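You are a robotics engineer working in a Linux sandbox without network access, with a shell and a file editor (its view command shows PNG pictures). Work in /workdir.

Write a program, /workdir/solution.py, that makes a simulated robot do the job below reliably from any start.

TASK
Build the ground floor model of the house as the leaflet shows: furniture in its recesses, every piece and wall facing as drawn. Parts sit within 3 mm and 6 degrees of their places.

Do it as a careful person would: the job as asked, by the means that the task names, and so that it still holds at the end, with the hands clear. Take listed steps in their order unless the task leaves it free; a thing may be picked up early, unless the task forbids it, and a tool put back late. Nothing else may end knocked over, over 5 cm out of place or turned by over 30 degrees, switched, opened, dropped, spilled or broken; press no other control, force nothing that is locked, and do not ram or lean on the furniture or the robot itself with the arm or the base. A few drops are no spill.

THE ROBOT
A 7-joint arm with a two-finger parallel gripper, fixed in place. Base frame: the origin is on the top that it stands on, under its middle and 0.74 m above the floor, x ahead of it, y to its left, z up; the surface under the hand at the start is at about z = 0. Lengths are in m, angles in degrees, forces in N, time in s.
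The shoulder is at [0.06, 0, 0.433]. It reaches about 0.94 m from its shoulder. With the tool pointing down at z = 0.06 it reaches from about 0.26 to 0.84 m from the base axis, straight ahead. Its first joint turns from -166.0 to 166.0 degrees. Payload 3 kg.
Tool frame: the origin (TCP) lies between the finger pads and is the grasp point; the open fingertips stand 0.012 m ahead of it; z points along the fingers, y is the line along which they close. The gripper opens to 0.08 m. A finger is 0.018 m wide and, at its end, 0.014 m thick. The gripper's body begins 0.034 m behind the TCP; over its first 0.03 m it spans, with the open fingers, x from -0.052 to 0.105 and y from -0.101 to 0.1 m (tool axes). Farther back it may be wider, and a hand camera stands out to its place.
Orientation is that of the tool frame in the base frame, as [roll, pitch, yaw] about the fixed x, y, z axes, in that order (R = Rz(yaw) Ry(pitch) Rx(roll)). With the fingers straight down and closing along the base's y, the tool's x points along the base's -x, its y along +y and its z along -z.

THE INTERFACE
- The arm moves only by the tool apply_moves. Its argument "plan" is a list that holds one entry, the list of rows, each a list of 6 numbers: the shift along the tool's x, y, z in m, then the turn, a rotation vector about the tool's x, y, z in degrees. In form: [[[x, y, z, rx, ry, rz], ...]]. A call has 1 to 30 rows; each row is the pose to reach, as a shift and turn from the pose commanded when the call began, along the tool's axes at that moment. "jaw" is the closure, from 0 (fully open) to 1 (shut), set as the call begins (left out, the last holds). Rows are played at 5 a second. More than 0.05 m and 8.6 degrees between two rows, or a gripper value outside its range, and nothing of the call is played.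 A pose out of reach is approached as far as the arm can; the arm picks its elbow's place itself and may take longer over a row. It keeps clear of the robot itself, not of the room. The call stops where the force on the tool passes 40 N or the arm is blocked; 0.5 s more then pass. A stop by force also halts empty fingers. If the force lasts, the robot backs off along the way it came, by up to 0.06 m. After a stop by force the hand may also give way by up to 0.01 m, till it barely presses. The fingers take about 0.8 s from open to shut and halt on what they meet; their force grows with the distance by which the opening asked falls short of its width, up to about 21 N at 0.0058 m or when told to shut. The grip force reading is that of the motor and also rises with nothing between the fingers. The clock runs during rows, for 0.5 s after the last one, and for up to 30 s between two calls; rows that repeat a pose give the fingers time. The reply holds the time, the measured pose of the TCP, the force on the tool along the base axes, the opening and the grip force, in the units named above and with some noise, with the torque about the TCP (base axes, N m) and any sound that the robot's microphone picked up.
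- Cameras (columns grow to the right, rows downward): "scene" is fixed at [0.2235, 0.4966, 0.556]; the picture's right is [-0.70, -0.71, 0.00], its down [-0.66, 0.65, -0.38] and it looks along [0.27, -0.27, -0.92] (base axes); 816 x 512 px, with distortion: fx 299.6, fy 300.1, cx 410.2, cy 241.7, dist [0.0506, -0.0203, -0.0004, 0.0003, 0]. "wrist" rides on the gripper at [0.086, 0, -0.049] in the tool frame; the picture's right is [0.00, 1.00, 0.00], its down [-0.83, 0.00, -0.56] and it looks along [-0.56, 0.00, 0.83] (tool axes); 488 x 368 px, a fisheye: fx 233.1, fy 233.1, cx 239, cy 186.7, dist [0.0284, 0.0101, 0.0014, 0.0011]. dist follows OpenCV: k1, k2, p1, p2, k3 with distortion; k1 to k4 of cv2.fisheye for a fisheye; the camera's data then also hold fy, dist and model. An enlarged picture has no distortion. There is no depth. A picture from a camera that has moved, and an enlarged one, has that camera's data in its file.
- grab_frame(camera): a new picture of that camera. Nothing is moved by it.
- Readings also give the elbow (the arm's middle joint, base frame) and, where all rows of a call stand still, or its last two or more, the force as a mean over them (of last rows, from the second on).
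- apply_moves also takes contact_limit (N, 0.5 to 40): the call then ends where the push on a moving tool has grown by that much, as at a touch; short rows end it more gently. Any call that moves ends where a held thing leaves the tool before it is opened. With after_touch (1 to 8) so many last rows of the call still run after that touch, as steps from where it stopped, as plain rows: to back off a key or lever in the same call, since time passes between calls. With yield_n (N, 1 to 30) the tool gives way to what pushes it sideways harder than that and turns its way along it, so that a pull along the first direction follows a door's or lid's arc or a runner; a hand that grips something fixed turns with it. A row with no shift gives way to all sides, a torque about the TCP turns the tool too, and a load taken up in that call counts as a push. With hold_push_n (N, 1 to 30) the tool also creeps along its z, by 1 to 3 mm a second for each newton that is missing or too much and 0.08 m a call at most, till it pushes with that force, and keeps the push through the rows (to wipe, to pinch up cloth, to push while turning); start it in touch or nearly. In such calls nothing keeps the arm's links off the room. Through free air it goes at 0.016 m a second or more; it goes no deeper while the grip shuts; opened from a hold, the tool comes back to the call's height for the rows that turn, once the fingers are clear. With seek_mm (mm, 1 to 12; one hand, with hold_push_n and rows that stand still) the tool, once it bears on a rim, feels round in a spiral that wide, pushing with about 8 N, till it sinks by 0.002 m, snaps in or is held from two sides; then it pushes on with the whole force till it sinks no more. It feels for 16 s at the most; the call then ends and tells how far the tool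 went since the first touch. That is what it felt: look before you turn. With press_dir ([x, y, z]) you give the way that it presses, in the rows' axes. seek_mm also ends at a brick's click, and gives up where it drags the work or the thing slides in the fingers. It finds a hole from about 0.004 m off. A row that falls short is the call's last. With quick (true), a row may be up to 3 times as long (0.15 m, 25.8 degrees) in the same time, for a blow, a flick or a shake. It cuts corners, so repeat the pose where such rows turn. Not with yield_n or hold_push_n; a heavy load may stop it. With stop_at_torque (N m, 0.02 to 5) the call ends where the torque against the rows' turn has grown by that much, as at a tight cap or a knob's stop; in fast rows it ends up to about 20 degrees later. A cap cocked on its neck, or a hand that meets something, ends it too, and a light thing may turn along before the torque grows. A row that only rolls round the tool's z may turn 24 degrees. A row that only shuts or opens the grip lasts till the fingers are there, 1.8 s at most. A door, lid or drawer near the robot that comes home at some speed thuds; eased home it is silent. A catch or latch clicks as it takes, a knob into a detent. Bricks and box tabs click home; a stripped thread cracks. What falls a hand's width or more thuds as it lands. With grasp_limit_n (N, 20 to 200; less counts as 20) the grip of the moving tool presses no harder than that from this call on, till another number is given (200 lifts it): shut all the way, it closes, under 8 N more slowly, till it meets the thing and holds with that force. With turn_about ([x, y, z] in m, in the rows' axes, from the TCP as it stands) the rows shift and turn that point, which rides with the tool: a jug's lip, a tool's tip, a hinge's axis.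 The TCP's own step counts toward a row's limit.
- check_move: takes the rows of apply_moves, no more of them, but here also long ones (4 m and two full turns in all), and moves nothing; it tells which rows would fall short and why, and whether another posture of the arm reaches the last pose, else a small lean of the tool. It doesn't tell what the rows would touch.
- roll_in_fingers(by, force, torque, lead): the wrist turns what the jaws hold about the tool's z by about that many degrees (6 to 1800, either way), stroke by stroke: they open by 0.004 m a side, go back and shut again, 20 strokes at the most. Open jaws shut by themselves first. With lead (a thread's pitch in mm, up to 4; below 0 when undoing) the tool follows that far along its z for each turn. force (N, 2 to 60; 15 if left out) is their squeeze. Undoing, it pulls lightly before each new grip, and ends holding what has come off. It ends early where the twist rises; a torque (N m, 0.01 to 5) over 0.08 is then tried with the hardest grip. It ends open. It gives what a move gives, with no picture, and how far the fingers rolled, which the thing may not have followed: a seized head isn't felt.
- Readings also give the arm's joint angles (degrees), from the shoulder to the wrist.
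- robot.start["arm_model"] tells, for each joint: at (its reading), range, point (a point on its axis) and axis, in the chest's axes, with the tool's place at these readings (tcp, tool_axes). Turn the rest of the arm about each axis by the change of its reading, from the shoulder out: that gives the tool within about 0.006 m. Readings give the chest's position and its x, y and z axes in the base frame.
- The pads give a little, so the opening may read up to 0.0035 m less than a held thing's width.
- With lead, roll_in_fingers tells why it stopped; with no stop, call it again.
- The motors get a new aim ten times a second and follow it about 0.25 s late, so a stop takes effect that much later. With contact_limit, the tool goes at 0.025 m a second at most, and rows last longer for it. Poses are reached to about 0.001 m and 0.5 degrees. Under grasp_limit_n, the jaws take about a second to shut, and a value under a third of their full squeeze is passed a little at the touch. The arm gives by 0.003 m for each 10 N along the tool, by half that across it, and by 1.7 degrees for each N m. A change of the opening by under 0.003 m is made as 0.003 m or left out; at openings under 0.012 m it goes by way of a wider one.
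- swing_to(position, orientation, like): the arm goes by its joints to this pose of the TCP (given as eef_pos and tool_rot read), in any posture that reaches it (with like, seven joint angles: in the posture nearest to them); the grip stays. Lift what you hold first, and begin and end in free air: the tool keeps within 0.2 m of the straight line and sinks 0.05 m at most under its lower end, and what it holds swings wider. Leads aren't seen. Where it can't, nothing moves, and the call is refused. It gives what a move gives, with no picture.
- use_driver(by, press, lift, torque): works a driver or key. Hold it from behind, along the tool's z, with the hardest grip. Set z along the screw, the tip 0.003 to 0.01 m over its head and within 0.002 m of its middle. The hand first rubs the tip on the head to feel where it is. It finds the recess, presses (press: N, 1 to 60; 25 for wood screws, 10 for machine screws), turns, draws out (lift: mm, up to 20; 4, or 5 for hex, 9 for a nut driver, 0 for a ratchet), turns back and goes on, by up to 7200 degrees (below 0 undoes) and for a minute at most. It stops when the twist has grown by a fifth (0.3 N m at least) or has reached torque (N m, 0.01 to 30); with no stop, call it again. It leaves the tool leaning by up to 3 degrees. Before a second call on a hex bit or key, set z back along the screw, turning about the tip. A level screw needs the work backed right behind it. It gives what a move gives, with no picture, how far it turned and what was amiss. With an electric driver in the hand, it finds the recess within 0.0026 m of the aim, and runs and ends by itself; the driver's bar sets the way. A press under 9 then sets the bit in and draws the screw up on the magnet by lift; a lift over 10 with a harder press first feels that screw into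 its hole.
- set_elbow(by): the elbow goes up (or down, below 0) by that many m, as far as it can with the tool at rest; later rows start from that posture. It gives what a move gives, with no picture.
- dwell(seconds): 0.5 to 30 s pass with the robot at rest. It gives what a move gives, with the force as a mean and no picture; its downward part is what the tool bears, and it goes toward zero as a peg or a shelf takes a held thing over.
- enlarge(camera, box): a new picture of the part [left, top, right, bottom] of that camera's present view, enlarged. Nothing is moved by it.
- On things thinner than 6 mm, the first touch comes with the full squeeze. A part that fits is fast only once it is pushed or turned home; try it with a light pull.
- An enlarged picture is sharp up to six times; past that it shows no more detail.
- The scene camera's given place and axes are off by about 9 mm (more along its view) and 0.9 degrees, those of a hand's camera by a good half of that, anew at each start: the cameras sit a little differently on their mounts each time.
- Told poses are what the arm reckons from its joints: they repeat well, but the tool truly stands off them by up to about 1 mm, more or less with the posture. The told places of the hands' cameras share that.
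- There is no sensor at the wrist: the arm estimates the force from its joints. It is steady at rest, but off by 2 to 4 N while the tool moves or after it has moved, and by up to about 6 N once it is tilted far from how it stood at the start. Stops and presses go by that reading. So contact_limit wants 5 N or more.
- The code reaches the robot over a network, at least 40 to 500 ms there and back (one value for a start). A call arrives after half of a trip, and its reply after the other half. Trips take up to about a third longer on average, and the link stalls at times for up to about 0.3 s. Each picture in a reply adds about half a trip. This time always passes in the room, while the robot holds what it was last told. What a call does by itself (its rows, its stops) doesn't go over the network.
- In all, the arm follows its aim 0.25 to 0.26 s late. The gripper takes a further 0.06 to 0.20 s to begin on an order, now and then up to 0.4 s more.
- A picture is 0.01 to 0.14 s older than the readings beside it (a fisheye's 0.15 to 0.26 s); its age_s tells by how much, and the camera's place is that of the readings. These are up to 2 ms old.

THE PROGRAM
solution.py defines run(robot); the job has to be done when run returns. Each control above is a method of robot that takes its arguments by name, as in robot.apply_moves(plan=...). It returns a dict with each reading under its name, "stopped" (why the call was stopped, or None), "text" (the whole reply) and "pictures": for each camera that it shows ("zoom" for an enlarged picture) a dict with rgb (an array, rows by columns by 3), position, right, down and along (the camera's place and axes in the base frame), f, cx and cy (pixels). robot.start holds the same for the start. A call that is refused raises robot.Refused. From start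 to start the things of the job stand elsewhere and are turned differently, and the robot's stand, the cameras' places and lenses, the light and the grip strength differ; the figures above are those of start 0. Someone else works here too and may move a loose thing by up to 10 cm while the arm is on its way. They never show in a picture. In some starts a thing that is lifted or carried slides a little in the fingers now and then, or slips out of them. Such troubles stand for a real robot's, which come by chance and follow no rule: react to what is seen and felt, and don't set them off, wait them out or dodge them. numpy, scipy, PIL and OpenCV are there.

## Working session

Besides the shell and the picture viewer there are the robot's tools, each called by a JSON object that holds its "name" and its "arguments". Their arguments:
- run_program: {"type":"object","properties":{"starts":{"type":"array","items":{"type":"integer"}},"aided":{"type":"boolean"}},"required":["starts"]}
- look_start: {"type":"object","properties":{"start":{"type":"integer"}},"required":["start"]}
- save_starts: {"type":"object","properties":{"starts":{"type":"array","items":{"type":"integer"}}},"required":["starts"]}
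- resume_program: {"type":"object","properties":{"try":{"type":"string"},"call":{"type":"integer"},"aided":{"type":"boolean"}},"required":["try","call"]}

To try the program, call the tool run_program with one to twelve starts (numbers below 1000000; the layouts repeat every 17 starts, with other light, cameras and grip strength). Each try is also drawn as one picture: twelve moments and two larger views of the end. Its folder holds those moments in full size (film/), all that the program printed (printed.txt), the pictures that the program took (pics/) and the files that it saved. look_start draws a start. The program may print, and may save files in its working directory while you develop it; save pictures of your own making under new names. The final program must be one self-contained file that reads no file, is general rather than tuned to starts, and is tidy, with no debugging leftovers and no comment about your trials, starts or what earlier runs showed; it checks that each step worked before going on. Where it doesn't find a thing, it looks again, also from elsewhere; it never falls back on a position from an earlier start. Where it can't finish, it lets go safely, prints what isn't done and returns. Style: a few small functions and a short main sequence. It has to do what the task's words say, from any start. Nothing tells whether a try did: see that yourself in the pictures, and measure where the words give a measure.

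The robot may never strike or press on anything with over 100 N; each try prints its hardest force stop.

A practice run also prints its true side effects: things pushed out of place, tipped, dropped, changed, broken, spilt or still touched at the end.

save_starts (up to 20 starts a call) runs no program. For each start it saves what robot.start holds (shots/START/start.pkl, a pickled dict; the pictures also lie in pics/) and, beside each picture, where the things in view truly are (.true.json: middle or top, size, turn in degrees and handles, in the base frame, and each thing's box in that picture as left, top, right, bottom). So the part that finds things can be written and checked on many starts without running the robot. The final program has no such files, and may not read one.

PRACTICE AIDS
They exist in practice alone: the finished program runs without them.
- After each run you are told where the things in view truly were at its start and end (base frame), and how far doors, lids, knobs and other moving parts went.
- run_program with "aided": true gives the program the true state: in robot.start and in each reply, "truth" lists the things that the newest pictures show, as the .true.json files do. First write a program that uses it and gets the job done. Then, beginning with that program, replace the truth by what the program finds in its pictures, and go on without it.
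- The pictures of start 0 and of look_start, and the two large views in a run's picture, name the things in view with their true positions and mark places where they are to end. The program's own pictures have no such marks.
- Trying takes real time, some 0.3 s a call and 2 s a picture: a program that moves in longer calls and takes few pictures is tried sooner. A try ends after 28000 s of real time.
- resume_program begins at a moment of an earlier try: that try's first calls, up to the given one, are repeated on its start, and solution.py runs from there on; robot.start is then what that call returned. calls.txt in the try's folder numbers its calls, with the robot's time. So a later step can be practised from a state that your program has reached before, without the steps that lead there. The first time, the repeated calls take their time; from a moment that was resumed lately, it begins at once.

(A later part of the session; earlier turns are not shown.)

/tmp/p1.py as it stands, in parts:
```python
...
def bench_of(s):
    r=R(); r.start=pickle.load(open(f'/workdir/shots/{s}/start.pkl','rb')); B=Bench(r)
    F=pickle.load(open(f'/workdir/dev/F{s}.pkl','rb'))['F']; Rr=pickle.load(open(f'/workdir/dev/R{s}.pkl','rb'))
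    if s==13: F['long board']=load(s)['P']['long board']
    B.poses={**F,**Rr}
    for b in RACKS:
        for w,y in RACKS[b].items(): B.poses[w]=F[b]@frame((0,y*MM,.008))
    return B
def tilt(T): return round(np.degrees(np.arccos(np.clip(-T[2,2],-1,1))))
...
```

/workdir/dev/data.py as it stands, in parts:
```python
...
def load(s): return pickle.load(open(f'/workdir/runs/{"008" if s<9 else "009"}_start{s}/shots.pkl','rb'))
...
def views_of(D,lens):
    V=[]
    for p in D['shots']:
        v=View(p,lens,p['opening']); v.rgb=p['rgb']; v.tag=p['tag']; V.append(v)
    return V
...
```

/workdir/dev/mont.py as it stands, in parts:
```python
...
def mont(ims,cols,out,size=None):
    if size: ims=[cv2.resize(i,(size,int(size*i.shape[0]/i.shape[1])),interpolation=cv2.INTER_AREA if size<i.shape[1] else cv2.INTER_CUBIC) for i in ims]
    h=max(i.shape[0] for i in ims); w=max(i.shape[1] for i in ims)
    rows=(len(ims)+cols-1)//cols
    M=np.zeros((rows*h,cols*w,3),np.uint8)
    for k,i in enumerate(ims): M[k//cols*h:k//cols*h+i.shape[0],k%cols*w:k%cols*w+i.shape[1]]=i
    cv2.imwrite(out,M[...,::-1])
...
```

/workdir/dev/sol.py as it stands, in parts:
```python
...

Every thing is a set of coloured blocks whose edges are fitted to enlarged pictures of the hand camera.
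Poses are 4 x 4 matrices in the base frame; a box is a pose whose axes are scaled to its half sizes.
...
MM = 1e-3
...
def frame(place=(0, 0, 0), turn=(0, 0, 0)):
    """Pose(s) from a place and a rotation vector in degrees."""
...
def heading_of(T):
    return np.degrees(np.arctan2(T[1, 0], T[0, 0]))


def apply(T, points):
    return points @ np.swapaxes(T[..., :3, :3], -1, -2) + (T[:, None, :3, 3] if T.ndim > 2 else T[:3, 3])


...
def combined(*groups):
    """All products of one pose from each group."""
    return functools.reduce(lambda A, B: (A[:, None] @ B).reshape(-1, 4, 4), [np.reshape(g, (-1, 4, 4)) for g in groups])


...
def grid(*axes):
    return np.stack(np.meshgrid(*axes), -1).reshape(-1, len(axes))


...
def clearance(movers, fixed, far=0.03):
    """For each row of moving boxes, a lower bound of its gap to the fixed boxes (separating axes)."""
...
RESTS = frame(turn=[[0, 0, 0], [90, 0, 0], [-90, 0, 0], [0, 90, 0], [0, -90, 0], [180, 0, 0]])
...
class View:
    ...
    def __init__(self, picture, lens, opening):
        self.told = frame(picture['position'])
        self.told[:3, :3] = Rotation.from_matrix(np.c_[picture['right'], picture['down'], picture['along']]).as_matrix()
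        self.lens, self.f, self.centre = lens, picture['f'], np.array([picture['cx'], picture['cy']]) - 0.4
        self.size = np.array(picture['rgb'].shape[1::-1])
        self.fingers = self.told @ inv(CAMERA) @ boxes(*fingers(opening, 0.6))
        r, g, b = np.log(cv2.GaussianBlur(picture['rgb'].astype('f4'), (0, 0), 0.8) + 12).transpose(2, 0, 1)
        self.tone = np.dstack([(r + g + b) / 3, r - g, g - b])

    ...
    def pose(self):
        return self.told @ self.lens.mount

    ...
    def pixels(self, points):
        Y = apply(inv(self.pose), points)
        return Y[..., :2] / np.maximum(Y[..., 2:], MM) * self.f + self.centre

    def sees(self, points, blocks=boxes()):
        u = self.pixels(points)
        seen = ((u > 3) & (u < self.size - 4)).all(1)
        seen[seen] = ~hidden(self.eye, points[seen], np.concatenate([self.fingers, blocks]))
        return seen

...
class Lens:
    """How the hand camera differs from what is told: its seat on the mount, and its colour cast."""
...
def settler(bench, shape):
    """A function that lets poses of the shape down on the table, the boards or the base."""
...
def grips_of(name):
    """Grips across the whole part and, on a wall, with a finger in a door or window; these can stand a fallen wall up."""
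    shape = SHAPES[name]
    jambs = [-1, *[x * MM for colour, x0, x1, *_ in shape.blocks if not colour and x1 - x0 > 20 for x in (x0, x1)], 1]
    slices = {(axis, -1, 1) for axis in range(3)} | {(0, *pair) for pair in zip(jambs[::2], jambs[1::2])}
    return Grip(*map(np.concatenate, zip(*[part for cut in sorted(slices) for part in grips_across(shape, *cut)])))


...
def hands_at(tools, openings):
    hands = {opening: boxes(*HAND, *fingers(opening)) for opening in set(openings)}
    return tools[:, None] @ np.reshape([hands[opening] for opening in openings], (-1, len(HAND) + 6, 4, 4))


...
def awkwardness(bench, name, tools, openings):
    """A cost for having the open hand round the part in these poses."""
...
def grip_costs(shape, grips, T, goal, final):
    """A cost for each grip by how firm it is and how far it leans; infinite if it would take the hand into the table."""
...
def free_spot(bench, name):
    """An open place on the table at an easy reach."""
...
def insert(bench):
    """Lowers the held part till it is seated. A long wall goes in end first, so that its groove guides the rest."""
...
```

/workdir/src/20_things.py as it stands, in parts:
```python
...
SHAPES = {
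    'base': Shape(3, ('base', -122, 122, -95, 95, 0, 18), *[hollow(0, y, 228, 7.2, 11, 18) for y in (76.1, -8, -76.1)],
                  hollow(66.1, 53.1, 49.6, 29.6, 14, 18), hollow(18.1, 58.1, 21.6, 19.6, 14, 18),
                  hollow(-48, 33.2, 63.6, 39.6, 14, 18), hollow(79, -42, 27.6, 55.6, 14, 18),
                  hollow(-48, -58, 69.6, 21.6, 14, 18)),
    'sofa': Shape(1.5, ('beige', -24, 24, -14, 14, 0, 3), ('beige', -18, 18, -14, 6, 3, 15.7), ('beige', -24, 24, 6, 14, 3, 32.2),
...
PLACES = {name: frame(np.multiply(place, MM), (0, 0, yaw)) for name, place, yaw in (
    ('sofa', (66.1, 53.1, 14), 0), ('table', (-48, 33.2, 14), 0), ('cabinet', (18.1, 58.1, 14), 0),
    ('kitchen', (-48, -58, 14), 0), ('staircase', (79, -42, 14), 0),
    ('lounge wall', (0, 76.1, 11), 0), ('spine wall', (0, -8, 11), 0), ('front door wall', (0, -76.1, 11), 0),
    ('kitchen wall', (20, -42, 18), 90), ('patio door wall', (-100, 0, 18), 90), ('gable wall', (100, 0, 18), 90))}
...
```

View /workdir/runs/016_start3/film.png

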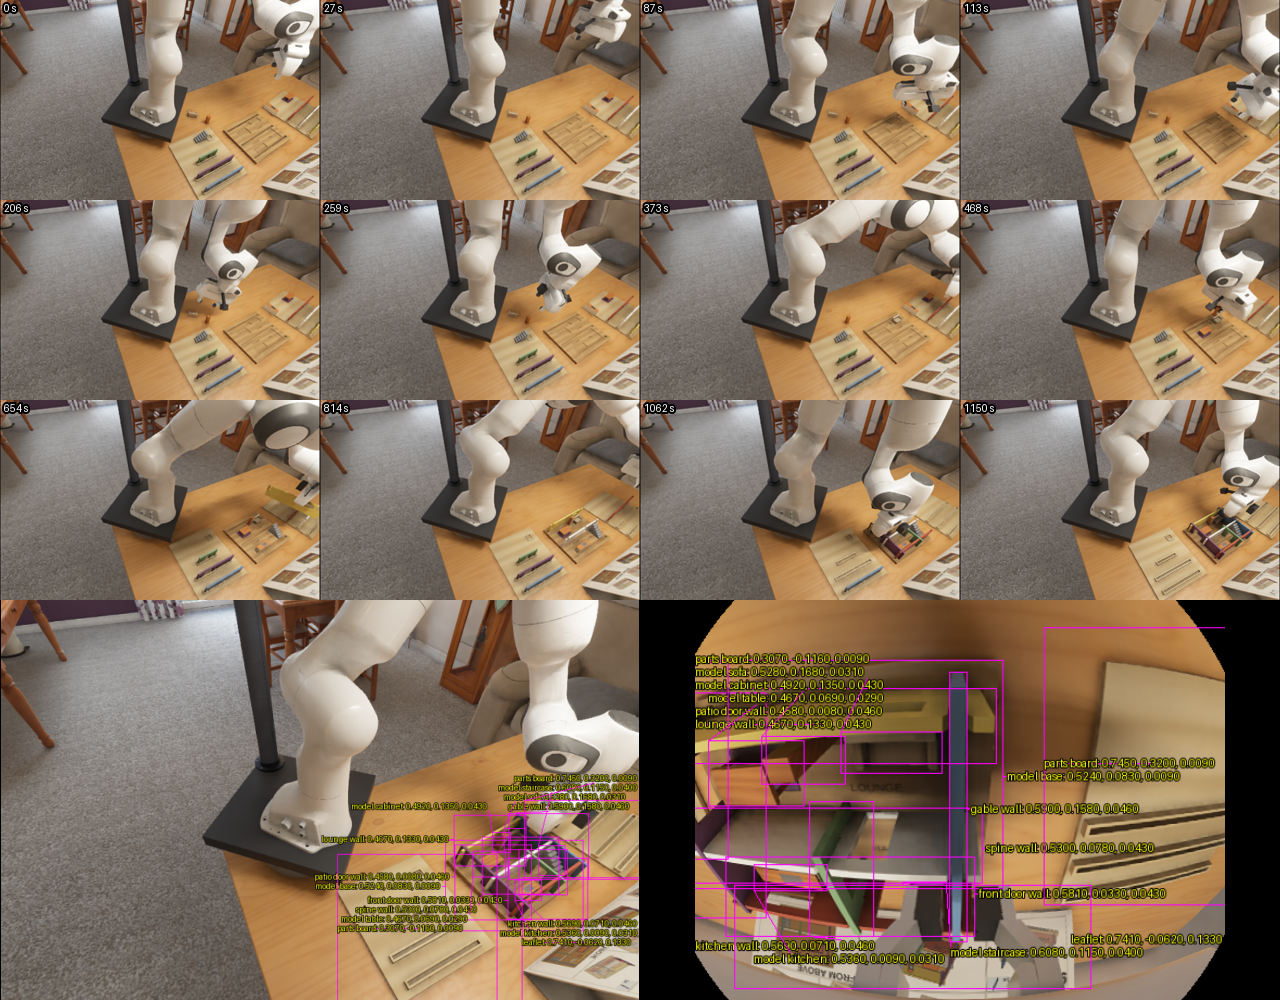

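```bash
cd /workdir && cut -c1-200 runs/016_start3/log.txt | grep -n -v "fit \|steer" | head -150
```

```text
1:  large base (array([526.4,  90.6,  -1.2]), np.float64(48.6))
2:  large leaflet (array([676.2,   3.9,   4.9]), np.float64(-130.5))
3:  large rack (array([748.4, 324.2,   1.6]), np.float64(-126.1))
4:  large rack (array([ 304.6, -118.4,    3.9]), np.float64(-135.1))
5:  mount [-1.  -1.1 -3.4  0.4 -0.3 -0. ] cast [4.85 0.24 0.38] base [523.6  84.   -0.1   0.1   0.1  48.6]
6:  large leaflet (array([669. ,   3.1,   5. ]), np.float64(-132.4))
7:  large rack (array([744.3, 319.4,   0.8]), np.float64(-126.1))
8:  large rack (array([ 306.9, -115.3,    0.3]), np.float64(-135.4))
9:  recognise table [12, 13] 0.40 0.02 [719.2 413.1  23.3] yaw 54.1 tilt 0.4
10:  recognise staircase [14, 15] 0.47 0.25 [268.6 -32.2  34.3] yaw -50.0 tilt 0.4
11:  recognise sofa [16, 17] 0.38 0.22 [208.1 107.7  17. ] yaw -174.1 tilt 0.2
12:  recognise kitchen [18, 19] 0.46 0.29 [607.9 278.3  25.2] yaw -47.3 tilt 0.5
13:  recognise cabinet [20, 21] 0.37 0.21 [288.2  84.5  29.4] yaw -148.7 tilt 0.2
14:>> sofa call 83 real 215
15:  plan sofa final c12.5 tilt 23 22 w8.0 o15.0 a176 [-6. 10. 34.] in [19.  2. 46.] up [17. 15. 45.] 4s
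16:    #84 apply_moves {'jaw': 0.6875} F [0.6, -2.1, 1.0] w24.8   
19:    #90 apply_moves {'contact_limit': 8} F [-0.4, -0.5, 2.1] w24.8   
20:    #91 apply_moves {'jaw': 1.0} F [0.4, 0.4, 0.3] w7.5   
23:    #99 apply_moves {'contact_limit': 7} F [-1.3, 1.0, 0.2] w7.5 [-0.   0.1  9.3  0.1 -0.1  0.2]  
26:    #101 apply_moves {'contact_limit': 7} F [1.5, 0.4, 1.3] w7.5 [-0.9  0.2  8.4  0.3  0.3 -0.1]  
28:    #103 apply_moves {'contact_limit': 6} F [-1.2, 0.5, 3.1] w7.5 [-0.1 -0.2  4.6  0.3  0.3 -0.1] stopped in row 4: touch stopped in row 4: the force on the tool changed by as much as was asked; the c
29:    #105 apply_moves {'contact_limit': 7} F [-1.0, 0.5, 0.2] w7.5 [-0.5  0.1  9.6  0.1 -0.2 -0.1]  
32:    #107 apply_moves {'contact_limit': 7} F [-0.3, 1.7, -0.9] w7.5 [ 0.5  0.6  8.1  0.1 -0.  -0.1]  
34:    #111 apply_moves {'contact_limit': 6} F [-1.5, 1.0, 1.3] w7.5 [-0.3  0.5  4.3  0.1  0.1 -0.1] stopped in row 4: touch stopped in row 4: the force on the tool changed by as much as was asked; the c
35:    #113 apply_moves {'contact_limit': 7} F [-1.4, 0.4, 0.5] w7.5 [ 0.   0.3  9.   0.1 -0.  -0.1]  
38:    #115 apply_moves {'contact_limit': 7} F [0.0, 1.3, -0.6] w7.5 [-0.3 -0.8  7.7 -0.3 -0.   0.1]  
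40:    #117 apply_moves {'contact_limit': 6} F [-0.6, 1.4, 1.1] w7.5 [-0.4 -0.1  1.6 -0.3 -0.   0.1] stopped in row 8: touch stopped in row 8: the force on the tool changed by as much as was asked; the c
41:    #118 apply_moves {'jaw': 0.8125} F [-0.3, 1.4, 0.4] w15.5   
44:  seated True
45:== sofa None cpu 5
46:>> table call 120 real 279
47:  plan table final c6.0 tilt 0 0 w56.0 o63.0 a108 [ 0.  0. 30.] in [ 0. -0. 50.] up [ 0.  0. 50.] 2s
48:    #121 apply_moves {'jaw': 0.08750000000000002} F [-1.8, 1.4, -1.1] w73.3   
51:    #127 apply_moves {'contact_limit': 8} F [-0.5, 0.5, 0.1] w73.3   
52:    #128 apply_moves {'jaw': 1.0} F [-0.4, 0.3, -0.1] w55.1   
55:    #136 apply_moves {'contact_limit': 7} F [-1.1, 0.9, -0.1] w55.1 [-0.2  0.4  9.1  0.1  0.4  0.1]  
58:    #138 apply_moves {'contact_limit': 7} F [-0.6, -0.5, -1.4] w55.1 [-0.4 -0.   8.2 -0.2 -0.   0. ]  
60:    #140 apply_moves {'contact_limit': 6} F [-0.6, 0.7, 0.3] w55.1 [ 0.2 -0.1  3.7 -0.2 -0.   0. ] stopped in row 3: touch stopped in row 3: the force on the tool changed by as much as was asked; the 
61:    #142 apply_moves {'contact_limit': 7} F [0.2, 2.2, 1.5] w55.1 [ 0.4  0.   9.1  0.3 -0.3  0. ]  
64:    #144 apply_moves {'contact_limit': 7} F [-0.7, -0.4, -0.3] w55.1 [0.2 0.1 7.7 0.  0.4 0. ]  
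66:    #146 apply_moves {'contact_limit': 6} F [-0.8, 0.7, 1.9] w55.1 [0.2 0.1 1.2 0.  0.4 0. ] stopped in row 7: touch stopped in row 7: the force on the tool changed by as much as was asked; the comman
67:    #147 apply_moves {'jaw': 0.21250000000000002} F [-0.9, 0.9, 1.5] w63.1   
70:  seated True
71:== table None cpu 3
72:>> cabinet call 149 real 325
73:  plan cabinet final c5.1 tilt 0 0 w12.8 o19.8 a320 [ 0.  0. 44.] in [39. 23. 22.] up [38. 16. 29.] 2s
74:    #150 apply_moves {'jaw': 0.6275} F [-2.5, 0.5, -0.8] w30.1   
77:    #153 apply_moves {'contact_limit': 8} F [0.2, 0.1, 0.4] w30.1   
78:    #154 apply_moves {'jaw': 1.0} F [0.3, 0.1, 0.4] w12.6   
81:    #161 apply_moves {'contact_limit': 7} F [-0.7, 0.4, -0.7] w12.6 [ 0.2 -0.   9.7  0.2  0.   0.2]  
84:    #163 apply_moves {'contact_limit': 7} F [-0.5, 0.8, -1.8] w12.6 [-0.4  0.   7.7 -0.  -0.1  0.2]  
86:    #165 apply_moves {'contact_limit': 6} F [0.0, 1.5, 1.0] w12.6 [-0.1 -0.1  0.5 -0.  -0.1  0.2] stopped in row 8: touch stopped in row 8: the force on the tool changed by as much as was asked; the c
87:    #166 apply_moves {'jaw': 0.7525} F [-0.2, 1.7, 0.3] w19.6   
90:  seated True
91:== cabinet None cpu 2
92:>> kitchen call 168 real 368
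93:  plan kitchen final c2.0 tilt 1 0 w20.0 o27.0 a359 [ 0.  0. 25.] in [ 0.  0. 50.] up [ 0.  0. 50.] 2s
94:    #169 apply_moves {'jaw': 0.5375000000000001} F [-1.2, -0.6, 0.8] w36.6   
97:    #175 apply_moves {'contact_limit': 8} F [0.1, -0.3, -0.2] w36.6   
98:    #176 apply_moves {'jaw': 1.0} F [0.1, -0.5, 0.1] w19.6   
101:    #183 apply_moves {'contact_limit': 7} F [0.6, 0.5, -0.5] w19.6 [ 0.4 -0.1  9.1  0.3  0.2  0.2]  
104:    #185 apply_moves {'contact_limit': 7} F [-1.7, 0.0, -0.2] w19.6 [-0.3  0.1  8.  -0.2  0.1 -0.5]  
106:    #188 apply_moves {'contact_limit': 6} F [-0.9, 1.2, 0.3] w19.6 [ 0.6 -0.1  0.7 -0.2  0.4 -0.5] stopped in row 8: touch stopped in row 8: the force on the tool changed by as much as was asked; the 
107:    #189 apply_moves {'jaw': 0.6625000000000001} F [-0.9, 1.4, -0.3] w26.5   
110:  seated True
111:== kitchen None cpu 2
112:>> staircase call 191 real 403
113:  plan staircase final c8.3 tilt 8 7 w26.0 o33.0 a359 [ 0. 18. 29.] in [37. 30. 15.] up [ 32. -29.  26.] 3s
114:    #192 apply_moves {'jaw': 0.4625} F [0.9, -0.5, -1.0] w42.5   
117:    #196 apply_moves {'contact_limit': 8} F [1.6, -0.5, 0.9] w42.5   
118:    #197 apply_moves {'jaw': 1.0} F [1.0, -0.5, 1.0] w25.8   
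121:    #204 apply_moves {'contact_limit': 7} F [0.5, 0.5, -1.8] w25.8 [ 0.5 -0.1  9.7 -0.2  0.   0.2]  
124:    #206 apply_moves {'contact_limit': 7} F [-0.4, 0.5, -1.4] w25.8 [-0.7  0.2  8.  -0.1 -0.1 -0.3]  
126:    #208 apply_moves {'contact_limit': 6} F [0.2, -1.1, 0.8] w25.8 [ 0.  -0.6  1.3 -0.1 -0.1 -0.3] stopped in row 8: touch stopped in row 8: the force on the tool changed by as much as was asked; the 
127:    #209 apply_moves {'jaw': 0.5874999999999999} F [0.4, -1.2, 0.2] w32.8   
130:  seated True
131:== staircase None cpu 4
132:>> lounge wall call 211 real 449
133:  recognise lounge wall [45, 46] 0.36 0.32 [829.8 258.9  39.5] yaw -125.9 tilt 0.3
134:  plan lounge wall final c8.9 tilt 8 8 w6.0 o13.0 a292 [42.  0. 56.] in [-4. -5. 50.] up [ 0.  0. 50.] 5s
135:    #219 apply_moves {'jaw': 0.7125} F [0.7, -0.7, -1.1] w22.8   
138:    #223 apply_moves {'contact_limit': 8} F [0.3, 1.6, -1.2] w22.8   
139:    #224 apply_moves {'jaw': 1.0} F [0.2, 1.8, -1.1] w5.8   
142:    #229 apply_moves {'contact_limit': 7} F [-0.5, -0.2, -0.4] w5.8 [ 0.4 -0.6 14.8  0.   1.5  0.5]  
145:    #231 apply_moves {'contact_limit': 7} F [0.7, -0.5, -2.7] w5.8 [-0.3 -0.4 14.2  0.1  1.6 -0.1]  
147:    #233 apply_moves {'contact_limit': 6} F [1.4, -0.4, -1.5] w5.8 [ 0.3  0.3  0.9 -0.1  0.2 -0.2] stopped in row 12: touch stopped in row 12: the force on the tool changed by as much as was asked; th
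148:    #234 apply_moves {'jaw': 0.8375} F [0.8, -0.6, -2.2] w12.8   
151:  seated True
152:== lounge wall None cpu 7
153:>> spine wall call 236 real 507
154:  recognise spine wall [51, 52] 0.28 0.24 [789.2 288.1  39.3] yaw -125.9 tilt 0.7
155:  recognise spine wall [51, 52, 53] 0.33 0.27 [789.2 288.1  39.5] yaw -125.9 tilt 0.6
156:  plan spine wall final c10.9 tilt 15 15 w6.0 o13.0 a212 [39.  0. 56.] in [ -8. -10.  48.] up [ 0.  0. 50.] 5s
157:    #250 apply_moves {'jaw': 0.7125} F [0.9, 0.8, 0.6] w22.8   
160:    #254 apply_moves {'contact_limit': 8} F [-0.7, -0.5, -0.3] w22.8   
161:    #255 apply_moves {'jaw': 1.0} F [-0.9, -0.4, -0.2] w5.8   
164:    #261 apply_moves {'contact_limit': 7} F [-0.5, 0.2, -1.4] w5.8 [ 1.1 -0.3 14.3 -0.1  1.2  0.2]  
167:    #263 apply_moves {'contact_limit': 7} F [1.2, -0.3, 0.3] w5.8 [-0.3 -0.3 14.7  0.2  1.6  0.2]  
169:    #268 apply_moves {'contact_limit': 6} F [1.0, 1.0, 0.3] w5.8 [ 0.1 -0.3  1.   0.   0.2  0. ] stopped in row 11: touch stopped in row 11: the force on the tool changed by as much as was asked; the 
170:    #269 apply_moves {'jaw': 0.8375} F [0.8, 0.5, 0.0] w12.8   
173:  seated True
174:== spine wall None cpu 10
175:>> front door wall call 271 real 578
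176:  recognise front door wall [58, 59] 0.31 0.29 [748.8 317.3  39.3] yaw -125.9 tilt 0.4
177:  recognise front door wall [58, 59, 60] 0.29 0.23 [748.8 317.3  39. ] yaw -125.9 tilt 0.4
178:  plan front door wall final c10.2 tilt 15 15 w6.0 o13.0 a272 [30.  0. 56.] in [ 7. 11. 48.] up [ 0.  0. 50.] 5s
179:    #287 apply_moves {'jaw': 0.7125} F [0.8, 0.6, 0.3] w22.8   
182:    #291 apply_moves {'contact_limit': 8} F [2.0, -0.9, 0.6] w22.8   
183:    #292 apply_moves {'jaw': 1.0} F [1.6, -0.7, 0.8] w5.8   
186:    #299 apply_moves {'contact_limit': 7} F [1.6, 0.6, -0.9] w5.8 [ 0.5  0.6 14.8  0.2  1.6  0.2]  
189:    #301 apply_moves {'contact_limit': 7} F [0.0, 1.4, 0.0] w5.8 [-0.7 -0.1 14.5  0.2  1.6  0.1]  
191:    #306 apply_moves {'contact_limit': 6} F [0.4, 1.9, 2.3] w5.8 [-0.3 -0.1 -0.5 -0.3  0.2 -0.1]  
192:    #307 apply_moves {'jaw': 0.8375} F [0.0, 1.3, 0.6] w12.8   
195:  seated True
196:== front door wall None cpu 10
197:>> kitchen wall call 309 real 654
198:  recognise kitchen wall [65, 66] 0.63 0.36 [ 310.3 -119.5   36.2] yaw 44.7 tilt 0.2
199:  plan kitchen wall final c4.1 tilt 0 0 w6.0 o13.0 a216 [ 0.  0. 52.] in [17. 15. 45.] up [15.  6. 47.] 2s
200:    #315 apply_moves {'jaw': 0.7125} F [-0.2, -1.0, -0.3] w22.8   
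203:    #319 apply_moves {'contact_limit': 8} F [1.4, 1.0, -0.9] w22.8   
204:    #320 apply_moves {'jaw': 1.0} F [1.4, 0.9, -0.9] w5.4   
207:    #326 apply_moves {'contact_limit': 7} F [0.8, -0.7, -0.4] w5.4 [0.1 0.5 4.8 0.2 0.  0.2]  
210:    #328 apply_moves {'contact_limit': 7} F [0.9, -0.1, -0.9] w5.4 [ 0.1 -0.2  4.  -0.1 -0.  -0.2]  
212:    #330 apply_moves {'contact_limit': 6} F [-0.3, 0.6, -0.3] w5.4 [ 0.3  0.1  0.5 -0.1 -0.  -0.2] stopped in row 6: touch stopped in row 6: the force on the tool changed by as much as was asked; the 
213:    #331 apply_moves {'jaw': 0.8375} F [-0.1, 0.6, -0.6] w13.4   
216:  seated True
217:== kitchen wall None cpu 5
218:>> patio door wall call 333 real 703
219:  recognise patio door wall [71, 72] 0.26 0.17 [ 345.2 -155.1   35.8] yaw -135.3 tilt 0.1
220:  recognise patio door wall [71, 72, 73] 0.29 0.21 [ 345.2 -154.9   35.8] yaw -135.3 tilt 0.6
221:  plan patio door wall final c4.1 tilt 1 0 w6.0 o13.0 a260 [12.  0. 46.] in [ 0. -0. 50.] up [ 0.  0. 50.] 3s
222:    #341 apply_moves {'jaw': 0.7125} F [-1.0, -0.5, 1.3] w23.5   
225:    #345 apply_moves {'contact_limit': 8} F [0.7, 1.4, 0.2] w23.5   
226:    #346 apply_moves {'jaw': 1.0} F [2.2, 0.8, 0.2] w5.8   
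229:    #351 apply_moves {'contact_limit': 7} F [0.3, 0.1, -0.2] w5.8 [-0.3 -0.3  5.1 -0.   0.3  0. ]  
232:    #353 apply_moves {'contact_limit': 7} F [1.3, 0.3, -0.7] w5.8 [ 0.6 -0.2  4.3 -0.   0.1 -0.1]  
234:    #357 apply_moves {'contact_limit': 6} F [0.5, 0.5, -1.3] w5.8 [-0.2 -0.2  0.  -0.   0.1 -0.1] stopped in row 6: touch stopped in row 6: the force on the tool changed by as much as was asked; the c
235:    #358 apply_moves {'jaw': 0.8375} F [-0.5, 1.5, 0.0] w12.8   
238:  seated True
239:== patio door wall None cpu 8
240:>> gable wall call 360 real 770
241:  recognise gable wall [78, 79] 0.44 0.43 [ 380.7 -190.3   36. ] yaw -135.3 tilt 0.4
242:  recognise gable wall [78, 79, 80] 0.43 0.39 [ 380.4 -190.5   35.7] yaw -135.3 tilt 0.4
243:  plan gable wall final c3.2 tilt 0 0 w6.0 o13.0 a359 [12.  0. 46.] in [ 0. -0. 50.] up [ 0.  0. 50.] 3s
244:    #371 apply_moves {'jaw': 0.7125} F [-1.4, 0.2, -1.5] w22.8   
247:    #375 apply_moves {'contact_limit': 8} F [0.3, -0.4, -1.3] w22.8   
248:    #376 apply_moves {'jaw': 1.0} F [0.4, -0.7, -1.4] w5.8   
251:    #381 apply_moves {'contact_limit': 7} F [1.2, -0.4, -0.4] w5.6 [ 0.6  0.   4.9 -0.3 -0.1 -0.3]  
254:    #383 apply_moves {'contact_limit': 7} F [0.4, 1.1, -0.7] w5.6 [-0.4  0.1  3.7  0.2  0.1  0.3]  
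256:    #385 apply_moves {'contact_limit': 6} F [0.0, -1.0, 3.4] w5.8 [-0.1 -0.5  0.3  0.2 -0.3  0.3]  
```

```bash
cd /workdir && for r in 016_start0 016_start5; do grep -n -B6 -A6 "left the tool" runs/$r/log.txt | cut -c1-230; echo; done; cat dev/mont.py; ls shots/0/pics; cat dev/data.py
```

```text
260-  plan gable wall final c3.1 tilt 0 0 w6.0 o13.0 a359 [12.  0. 46.] in [-0. -0. 50.] up [ 0.  0. 50.] 3s
261-    #434 apply_moves {'jaw': 0.7125} F [2.4, 1.7, 0.5] w22.8   
262-    fit take gable wall v [91] q 0.87 [ 1.9  0.   1.8  0.3 -0.5 -0.1]
263-    fit take gable wall v [91, 88, 89, 90] q 0.86 [ 0.  -0.1  0.1  0.  -0.  -0. ]
264-    #437 apply_moves {'contact_limit': 8} F [-0.2, 0.7, -0.9] w22.8   
265-    #438 apply_moves {'jaw': 1.0} F [0.0, 1.1, -0.8] w5.7   
266:    #440 apply_moves {} F [1.1, 1.0, 1.2] w0.0 [-220.3  -52.2  105.2    0.2    0.3  144.5] heard: thud stopped in row 13: the held thing left the tool; the commanded pose is now the measured one stopped in row 13: the held thi
267-  !! put the arm was stopped on its way
268-    #441 apply_moves {'jaw': 0.9} F [1.3, 1.4, 1.4] w8.1   
269-  recognise gable wall [92, 93] 0.17 0.13 [665.9 433.5  14.7] yaw -8.8 tilt 103.6
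270-  recognise gable wall [92, 93, 94] 0.25 0.20 [666.1 435.5  13.7] yaw -8.8 tilt 107.6
271-  seated False
272-  !! plan_for there is no way to take hold of it


import pickle,sys,cv2,numpy as np
def mont(ims,cols,out,size=None):
    if size: ims=[cv2.resize(i,(size,int(size*i.shape[0]/i.shape[1])),interpolation=cv2.INTER_AREA if size<i.shape[1] else cv2.INTER_CUBIC) for i in ims]
    h=max(i.shape[0] for i in ims); w=max(i.shape[1] for i in ims)
    rows=(len(ims)+cols-1)//cols
    M=np.zeros((rows*h,cols*w,3),np.uint8)
    for k,i in enumerate(ims): M[k//cols*h:k//cols*h+i.shape[0],k%cols*w:k%cols*w+i.shape[1]]=i
    cv2.imwrite(out,M[...,::-1])
if __name__=='__main__':
    S=pickle.load(open(sys.argv[1],'rb')); idx=eval(sys.argv[2]); cols=int(sys.argv[3]); size=int(sys.argv[4]) if len(sys.argv)>4 else None
    ims=[]
    for i in idx:
        im=np.ascontiguousarray(S[i]['rgb'][::-1,::-1]); cv2.putText(im,str(i),(5,20),0,0.6,(0,255,255),2); ims.append(im)
    mont(ims,cols,'/workdir/pics/a.png',size)
000_scene.json
000_scene.png
000_scene.true.json
000_wrist.json
000_wrist.png
000_wrist.true.json
import pickle,sys,cv2,time,numpy as np
sys.path.insert(0,'/workdir/dev')
from mont import mont
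def load(s): return pickle.load(open(f'/workdir/runs/{"008" if s<9 else "009"}_start{s}/shots.pkl','rb'))
def flip(im,text=''):
    im=np.ascontiguousarray(im[::-1,::-1]); cv2.putText(im,str(text),(5,20),0,0.6,(0,255,255),2); return im
from sol import *
def views_of(D,lens):
    V=[]
    for p in D['shots']:
        v=View(p,lens,p['opening']); v.rgb=p['rgb']; v.tag=p['tag']; V.append(v)
    return V
def overlay(v,bodies,scale=1.5,blocks=boxes(),text=''):
    im=cv2.resize(v.rgb,None,fx=scale,fy=scale,interpolation=cv2.INTER_CUBIC)
    al=np.concatenate([blocks]+[T@s.boxes for s,T in bodies])
    for shape,T in bodies:
        for u in v.pixels(v.edges(shape,T,al)[0]):
            cv2.circle(im,tuple(((u+.5)*scale*16-8).astype(int)),12,(0,255,255),-1,cv2.LINE_AA,4)
    return flip(im,text)
def diff(A,B,mid=(0,0,0)):
    d=inv(A@frame(mid))@B@frame(mid); return np.r_[d[:3,3]*1000,turn_of(d)].round(2)
np.set_printoptions(suppress=True,linewidth=200,precision=3)
```

```bash
cd /workdir && grep -n -B4 -A8 "!!" runs/016_start5/log.txt | cut -c1-200 | head -90; python3 - <<'E'
import sys; sys.path.insert(0,'dev'); sys.path.insert(0,'/tmp')
from p1 import *
import json
ims=[]
for s in range(17):
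    B=bench_of(s); st=pickle.load(open(f'shots/{s}/start.pkl','rb')); p=st['pictures']['scene']; im=p['rgb'].copy()
    R=np.c_[p['right'],p['down'],p['along']]
    def px(P):
        Y=(P-np.array(p['position']))@R; 
        return cv2.projectPoints(Y,np.zeros(3),np.zeros(3),np.array([[p['f'],0,p['cx']],[0,p['fy'],p['cy']],[0,0,1]]),np.array(p['dist']))[0][:,0]
    G=grid(np.arange(-.2,1.01,.1),np.arange(-.7,.71,.1),[0])
    for P,u in zip(G,px(G)):
        if abs(u).max()<3000: cv2.circle(im,tuple(u.astype(int)),3,(255,0,0) if abs(P[0])<1e-6 or abs(P[1])<1e-6 else (0,0,255),-1)
    f=free_spot(B,'gable wall'); cv2.circle(im,tuple(px(f[None])[0].astype(int)),9,(0,255,0),-1); cv2.putText(im,f'{s} {f[:2].round(2)}',(5,30),0,1,(0,255,255),2)
    ims.append(im)
mont(ims[:12],3,'pics/a.png',500)
E
```

```text
(no output)
```

View /workdir/pics/a.png

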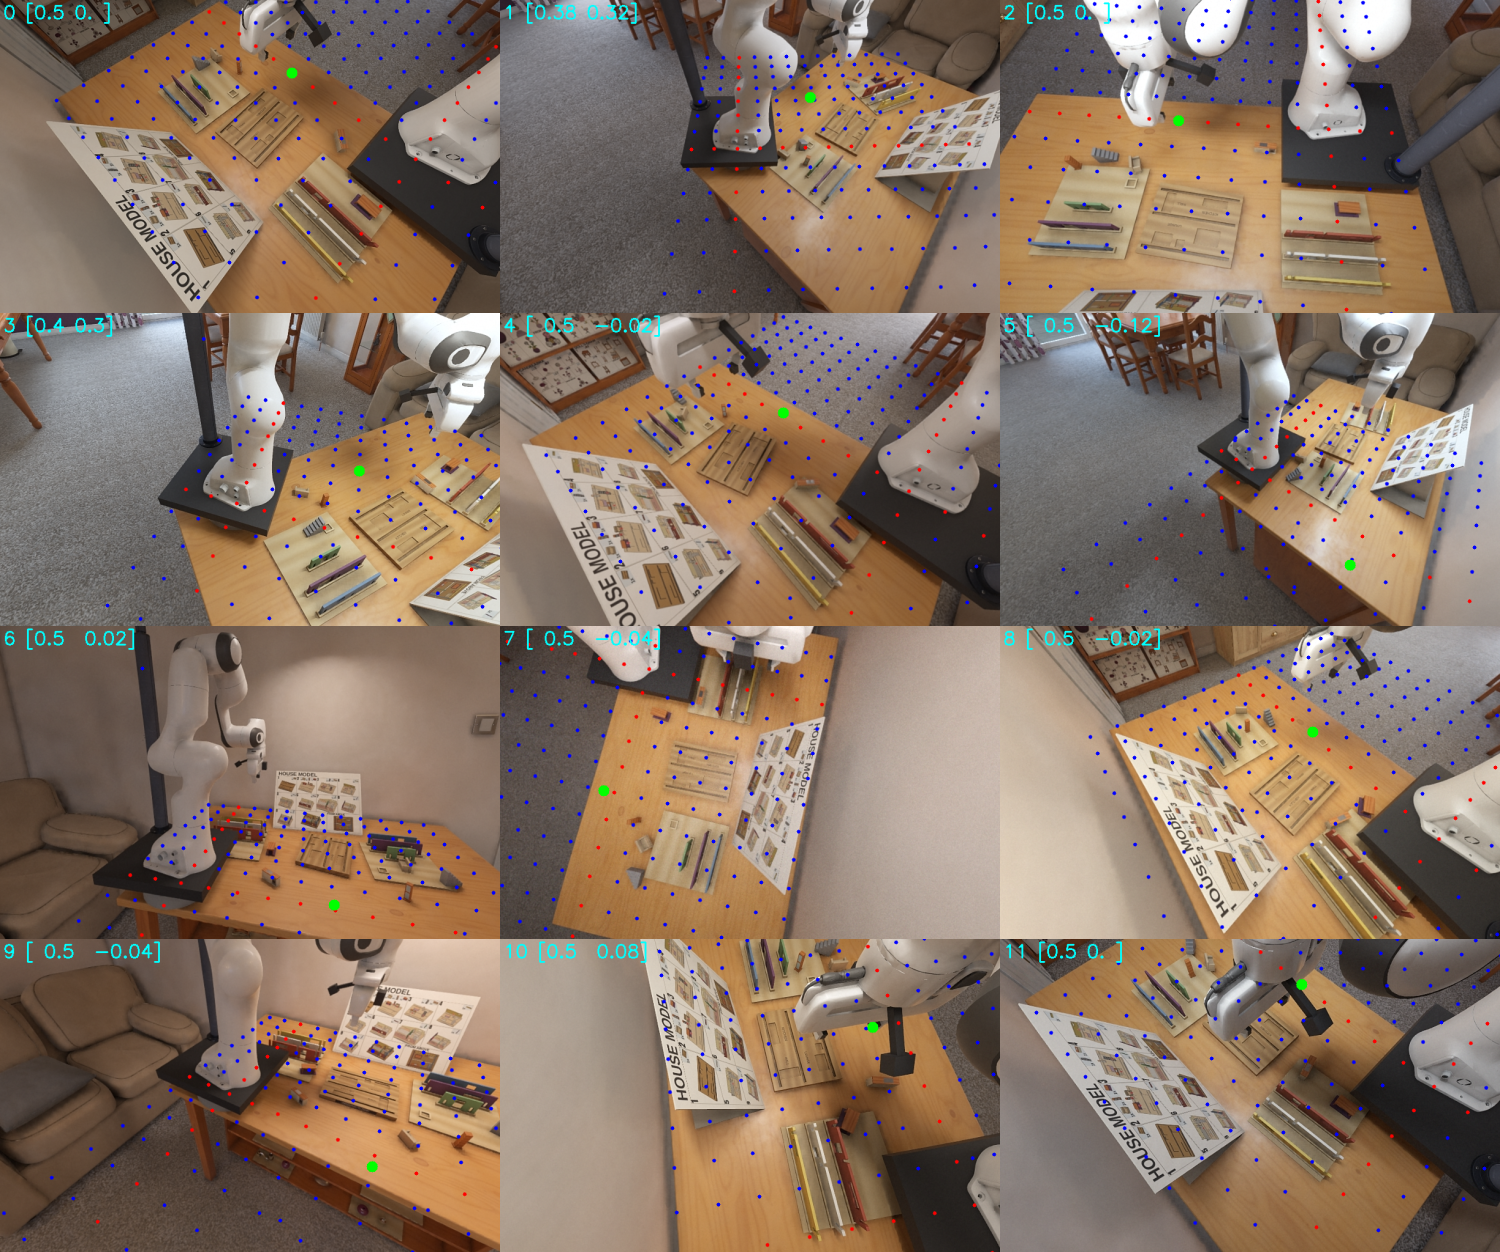

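```bash
cd /workdir && cat > /tmp/ortho.py <<'E'
import sys; sys.path.insert(0,'/workdir/dev'); sys.path.insert(0,'/tmp')
from p1 import *
ims=[]
for s in range(17):
    B=bench_of(s); D=load(s); V=views_of(D,Lens())[:7]
    T=B.poses['leaflet']; U=frame((*T[:2,3],0),(0,0,heading_of(T)))
    xs,ys=np.arange(-.8,.8,.004),np.arange(.25,-.75,-.004)
    P=apply(U,np.stack([*np.meshgrid(xs,ys),np.zeros((len(ys),len(xs)))],-1).reshape(-1,3))
    im=np.zeros((len(P),3),np.uint8)
    for v in V[::-1]:
        ok=v.sees(P); u=v.pixels(P[ok]).astype(int); im[ok]=v.rgb[u[:,1],u[:,0]]
    im=im.reshape(len(ys),len(xs),3).copy()
    for y in (-.4,-.5): cv2.line(im,(0,int((.25-y)/.004)),(400,int((.25-y)/.004)),(0,0,255),1)
    for x in (-.6,.6): cv2.line(im,(int((x+.8)/.004),0),(int((x+.8)/.004),250),(0,0,255),1)
    o=apply(inv(U),np.zeros(3)); cv2.circle(im,(int((o[0]+.8)/.004),int((.25-o[1])/.004)),5,(255,0,0),-1)
    cv2.putText(im,str(s),(5,20),0,.7,(0,255,255),2); ims.append(im)
mont(ims,4,'/workdir/pics/a.png')
E
python3 /tmp/ortho.py
```

```text
(no output)
```

View /workdir/pics/a.png

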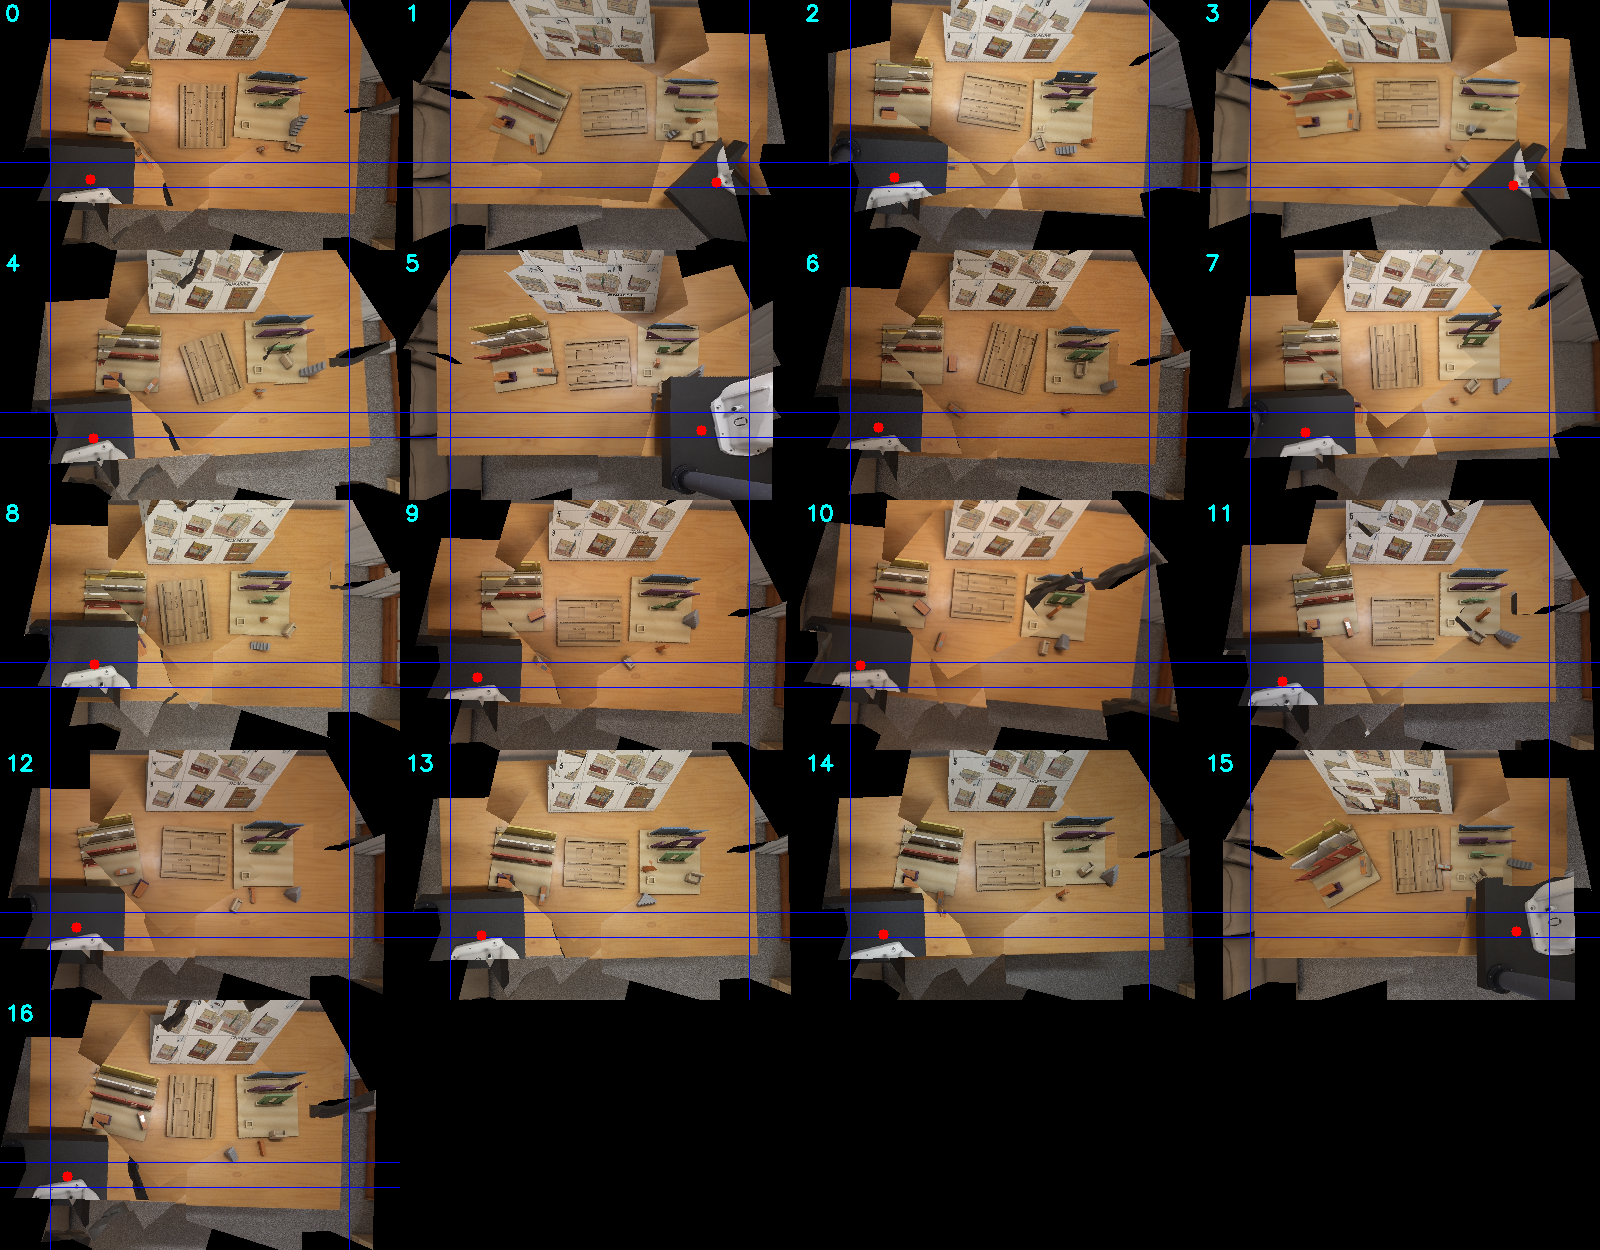

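```bash
cd /workdir && cat > /tmp/d4.py <<'E'
import sys; sys.path.insert(0,'/workdir/dev'); sys.path.insert(0,'/tmp')
from p1 import *
B=bench_of(0)
for n in list(PLACES)[:5]: B.poses[n]=B.poses['base']@PLACES[n]
L=B.poses['leaflet']; U=frame((*L[:2,3],0),(0,0,heading_of(L)))
for n in list(PLACES)[5:]:
    t=time.time(); sh=SHAPES[n]; G=grips_of(n); t=time.time()-t
    T=settler(B,sh)(combined(U@frame((0.05,-.47,0)),RESTS[1],frame(-sh.middle)))[0]
    goal=settler(B,sh)(combined(U@frame((0.05,-.47,0)),frame(-sh.middle)))[0]
    c=grip_costs(sh,G,T,goal,False); i=np.flatnonzero(np.isfinite(c))
    g=clearance(hands_at(G.pose[i],G.opening[i]+.003),sh.boxes,.004)
    a=awkwardness(B,n,T@G.pose[i],G.opening[i]); b=awkwardness(B,n,goal@G.pose[i],G.opening[i])
    print(n,len(c),'%.1fs'%t,len(i),(g>1.5*MM).sum(),np.isfinite(a).sum(),np.isfinite(b).sum(),((g>1.5*MM)&np.isfinite(a+b)).sum())
    tot=c[i]+a+b+.012/np.maximum(g,1e-4)
    for k in np.argsort(np.where(g>1.0*MM,tot,1e9))[:4]:
        j=i[k]; print('    ',tilt(T@G.pose[j]),tilt(goal@G.pose[j]),'cam %.1f'%(T@G.pose[j])[2,0],'w%.0f a%.0f'%(G.width[j]*1e3,G.area[j]*1e6),(G.pose[j,:3,3]*1e3).round(),'gap %.1f c %.1f a %.1f b %.1f'%(g[k]*1e3,c[j],a[k],b[k]))
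E
./build && python3 /tmp/d4.py
```

```text
lounge wall 242826 11.6s 11 6 8 1 0
     22 68 cam -0.4 w27 a28 [100.  13.  48.] gap 1.3 c 35.0 a 4.9 b 1.9
     52 38 cam 0.8 w27 a32 [100.  12.  52.] gap 0.9 c 33.5 a inf b inf
     52 38 cam 0.8 w27 a20 [100.  13.  46.] gap 0.8 c 41.4 a 5.2 b inf
     52 38 cam 0.8 w27 a20 [100.  13.  54.] gap 0.5 c 41.1 a 5.2 b inf
spine wall 259390 11.4s 33 30 25 13 13
     15 75 cam -0.3 w55 a48 [86. 12. 44.] gap 3.5 c 27.9 a 5.8 b 2.8
     15 75 cam -0.3 w55 a32 [86. 13. 44.] gap 3.7 c 32.2 a 3.4 b 3.0
     15 75 cam -0.3 w55 a48 [86. 12. 42.] gap 4.0 c 28.0 a 5.8 b 5.2
     15 75 cam -0.3 w55 a48 [86. 12. 46.] gap 1.5 c 27.8 a 5.8 b 1.9
front door wall 259990 14.2s 51 39 38 14 13
     15 75 cam -0.3 w53 a48 [86. 12. 44.] gap 3.5 c 28.0 a 5.8 b 2.8
     15 75 cam -0.3 w53 a32 [86. 13. 44.] gap 3.7 c 32.3 a 3.4 b 3.0
     15 75 cam -0.3 w53 a48 [86. 12. 42.] gap 4.0 c 28.1 a 5.8 b 5.2
     15 75 cam -0.3 w53 a48 [86. 12. 46.] gap 1.5 c 27.9 a 5.8 b 1.9
kitchen wall 356458 12.9s 26 20 18 4 2
     22 68 cam -0.4 w35 a28 [30. 13. 36.] gap 3.1 c 28.3 a 5.1 b 4.0
     22 68 cam -0.4 w35 a28 [-30.  13.  36.] gap 3.1 c 28.3 a 5.3 b 4.0
     22 68 cam -0.4 w35 a28 [30. 13. 38.] gap 1.3 c 28.2 a 5.1 b 2.4
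     22 68 cam -0.4 w35 a28 [-30.  13.  38.] gap 1.3 c 28.2 a 5.3 b 2.4
patio door wall 201850 10.0s 13 10 9 3 2
     22 68 cam -0.4 w32 a28 [73. 13. 36.] gap 3.1 c 32.6 a 5.0 b 2.1
     22 68 cam -0.4 w32 a28 [73. 13. 34.] gap 4.0 c 32.6 a 5.0 b 3.3
     22 68 cam -0.4 w32 a28 [73. 13. 38.] gap 1.3 c 32.5 a 5.0 b 1.9
     52 38 cam 0.8 w32 a20 [73. 13. 42.] gap 0.8 c 38.7 a 5.2 b inf
gable wall 181580 9.9s 7 2 5 1 0
     22 68 cam -0.4 w43 a28 [68. 13. 40.] gap 1.1 c 31.9 a 5.0 b 1.9
     52 38 cam 0.8 w43 a20 [68. 13. 38.] gap 0.4 c 38.3 a 5.2 b inf
     52 38 cam 0.8 w43 a20 [68. 13. 44.] gap 0.8 c 38.1 a 5.2 b inf
     52 38 cam 0.8 w43 a32 [68. 12. 40.] gap 1.4 c 30.6 a inf b inf
```

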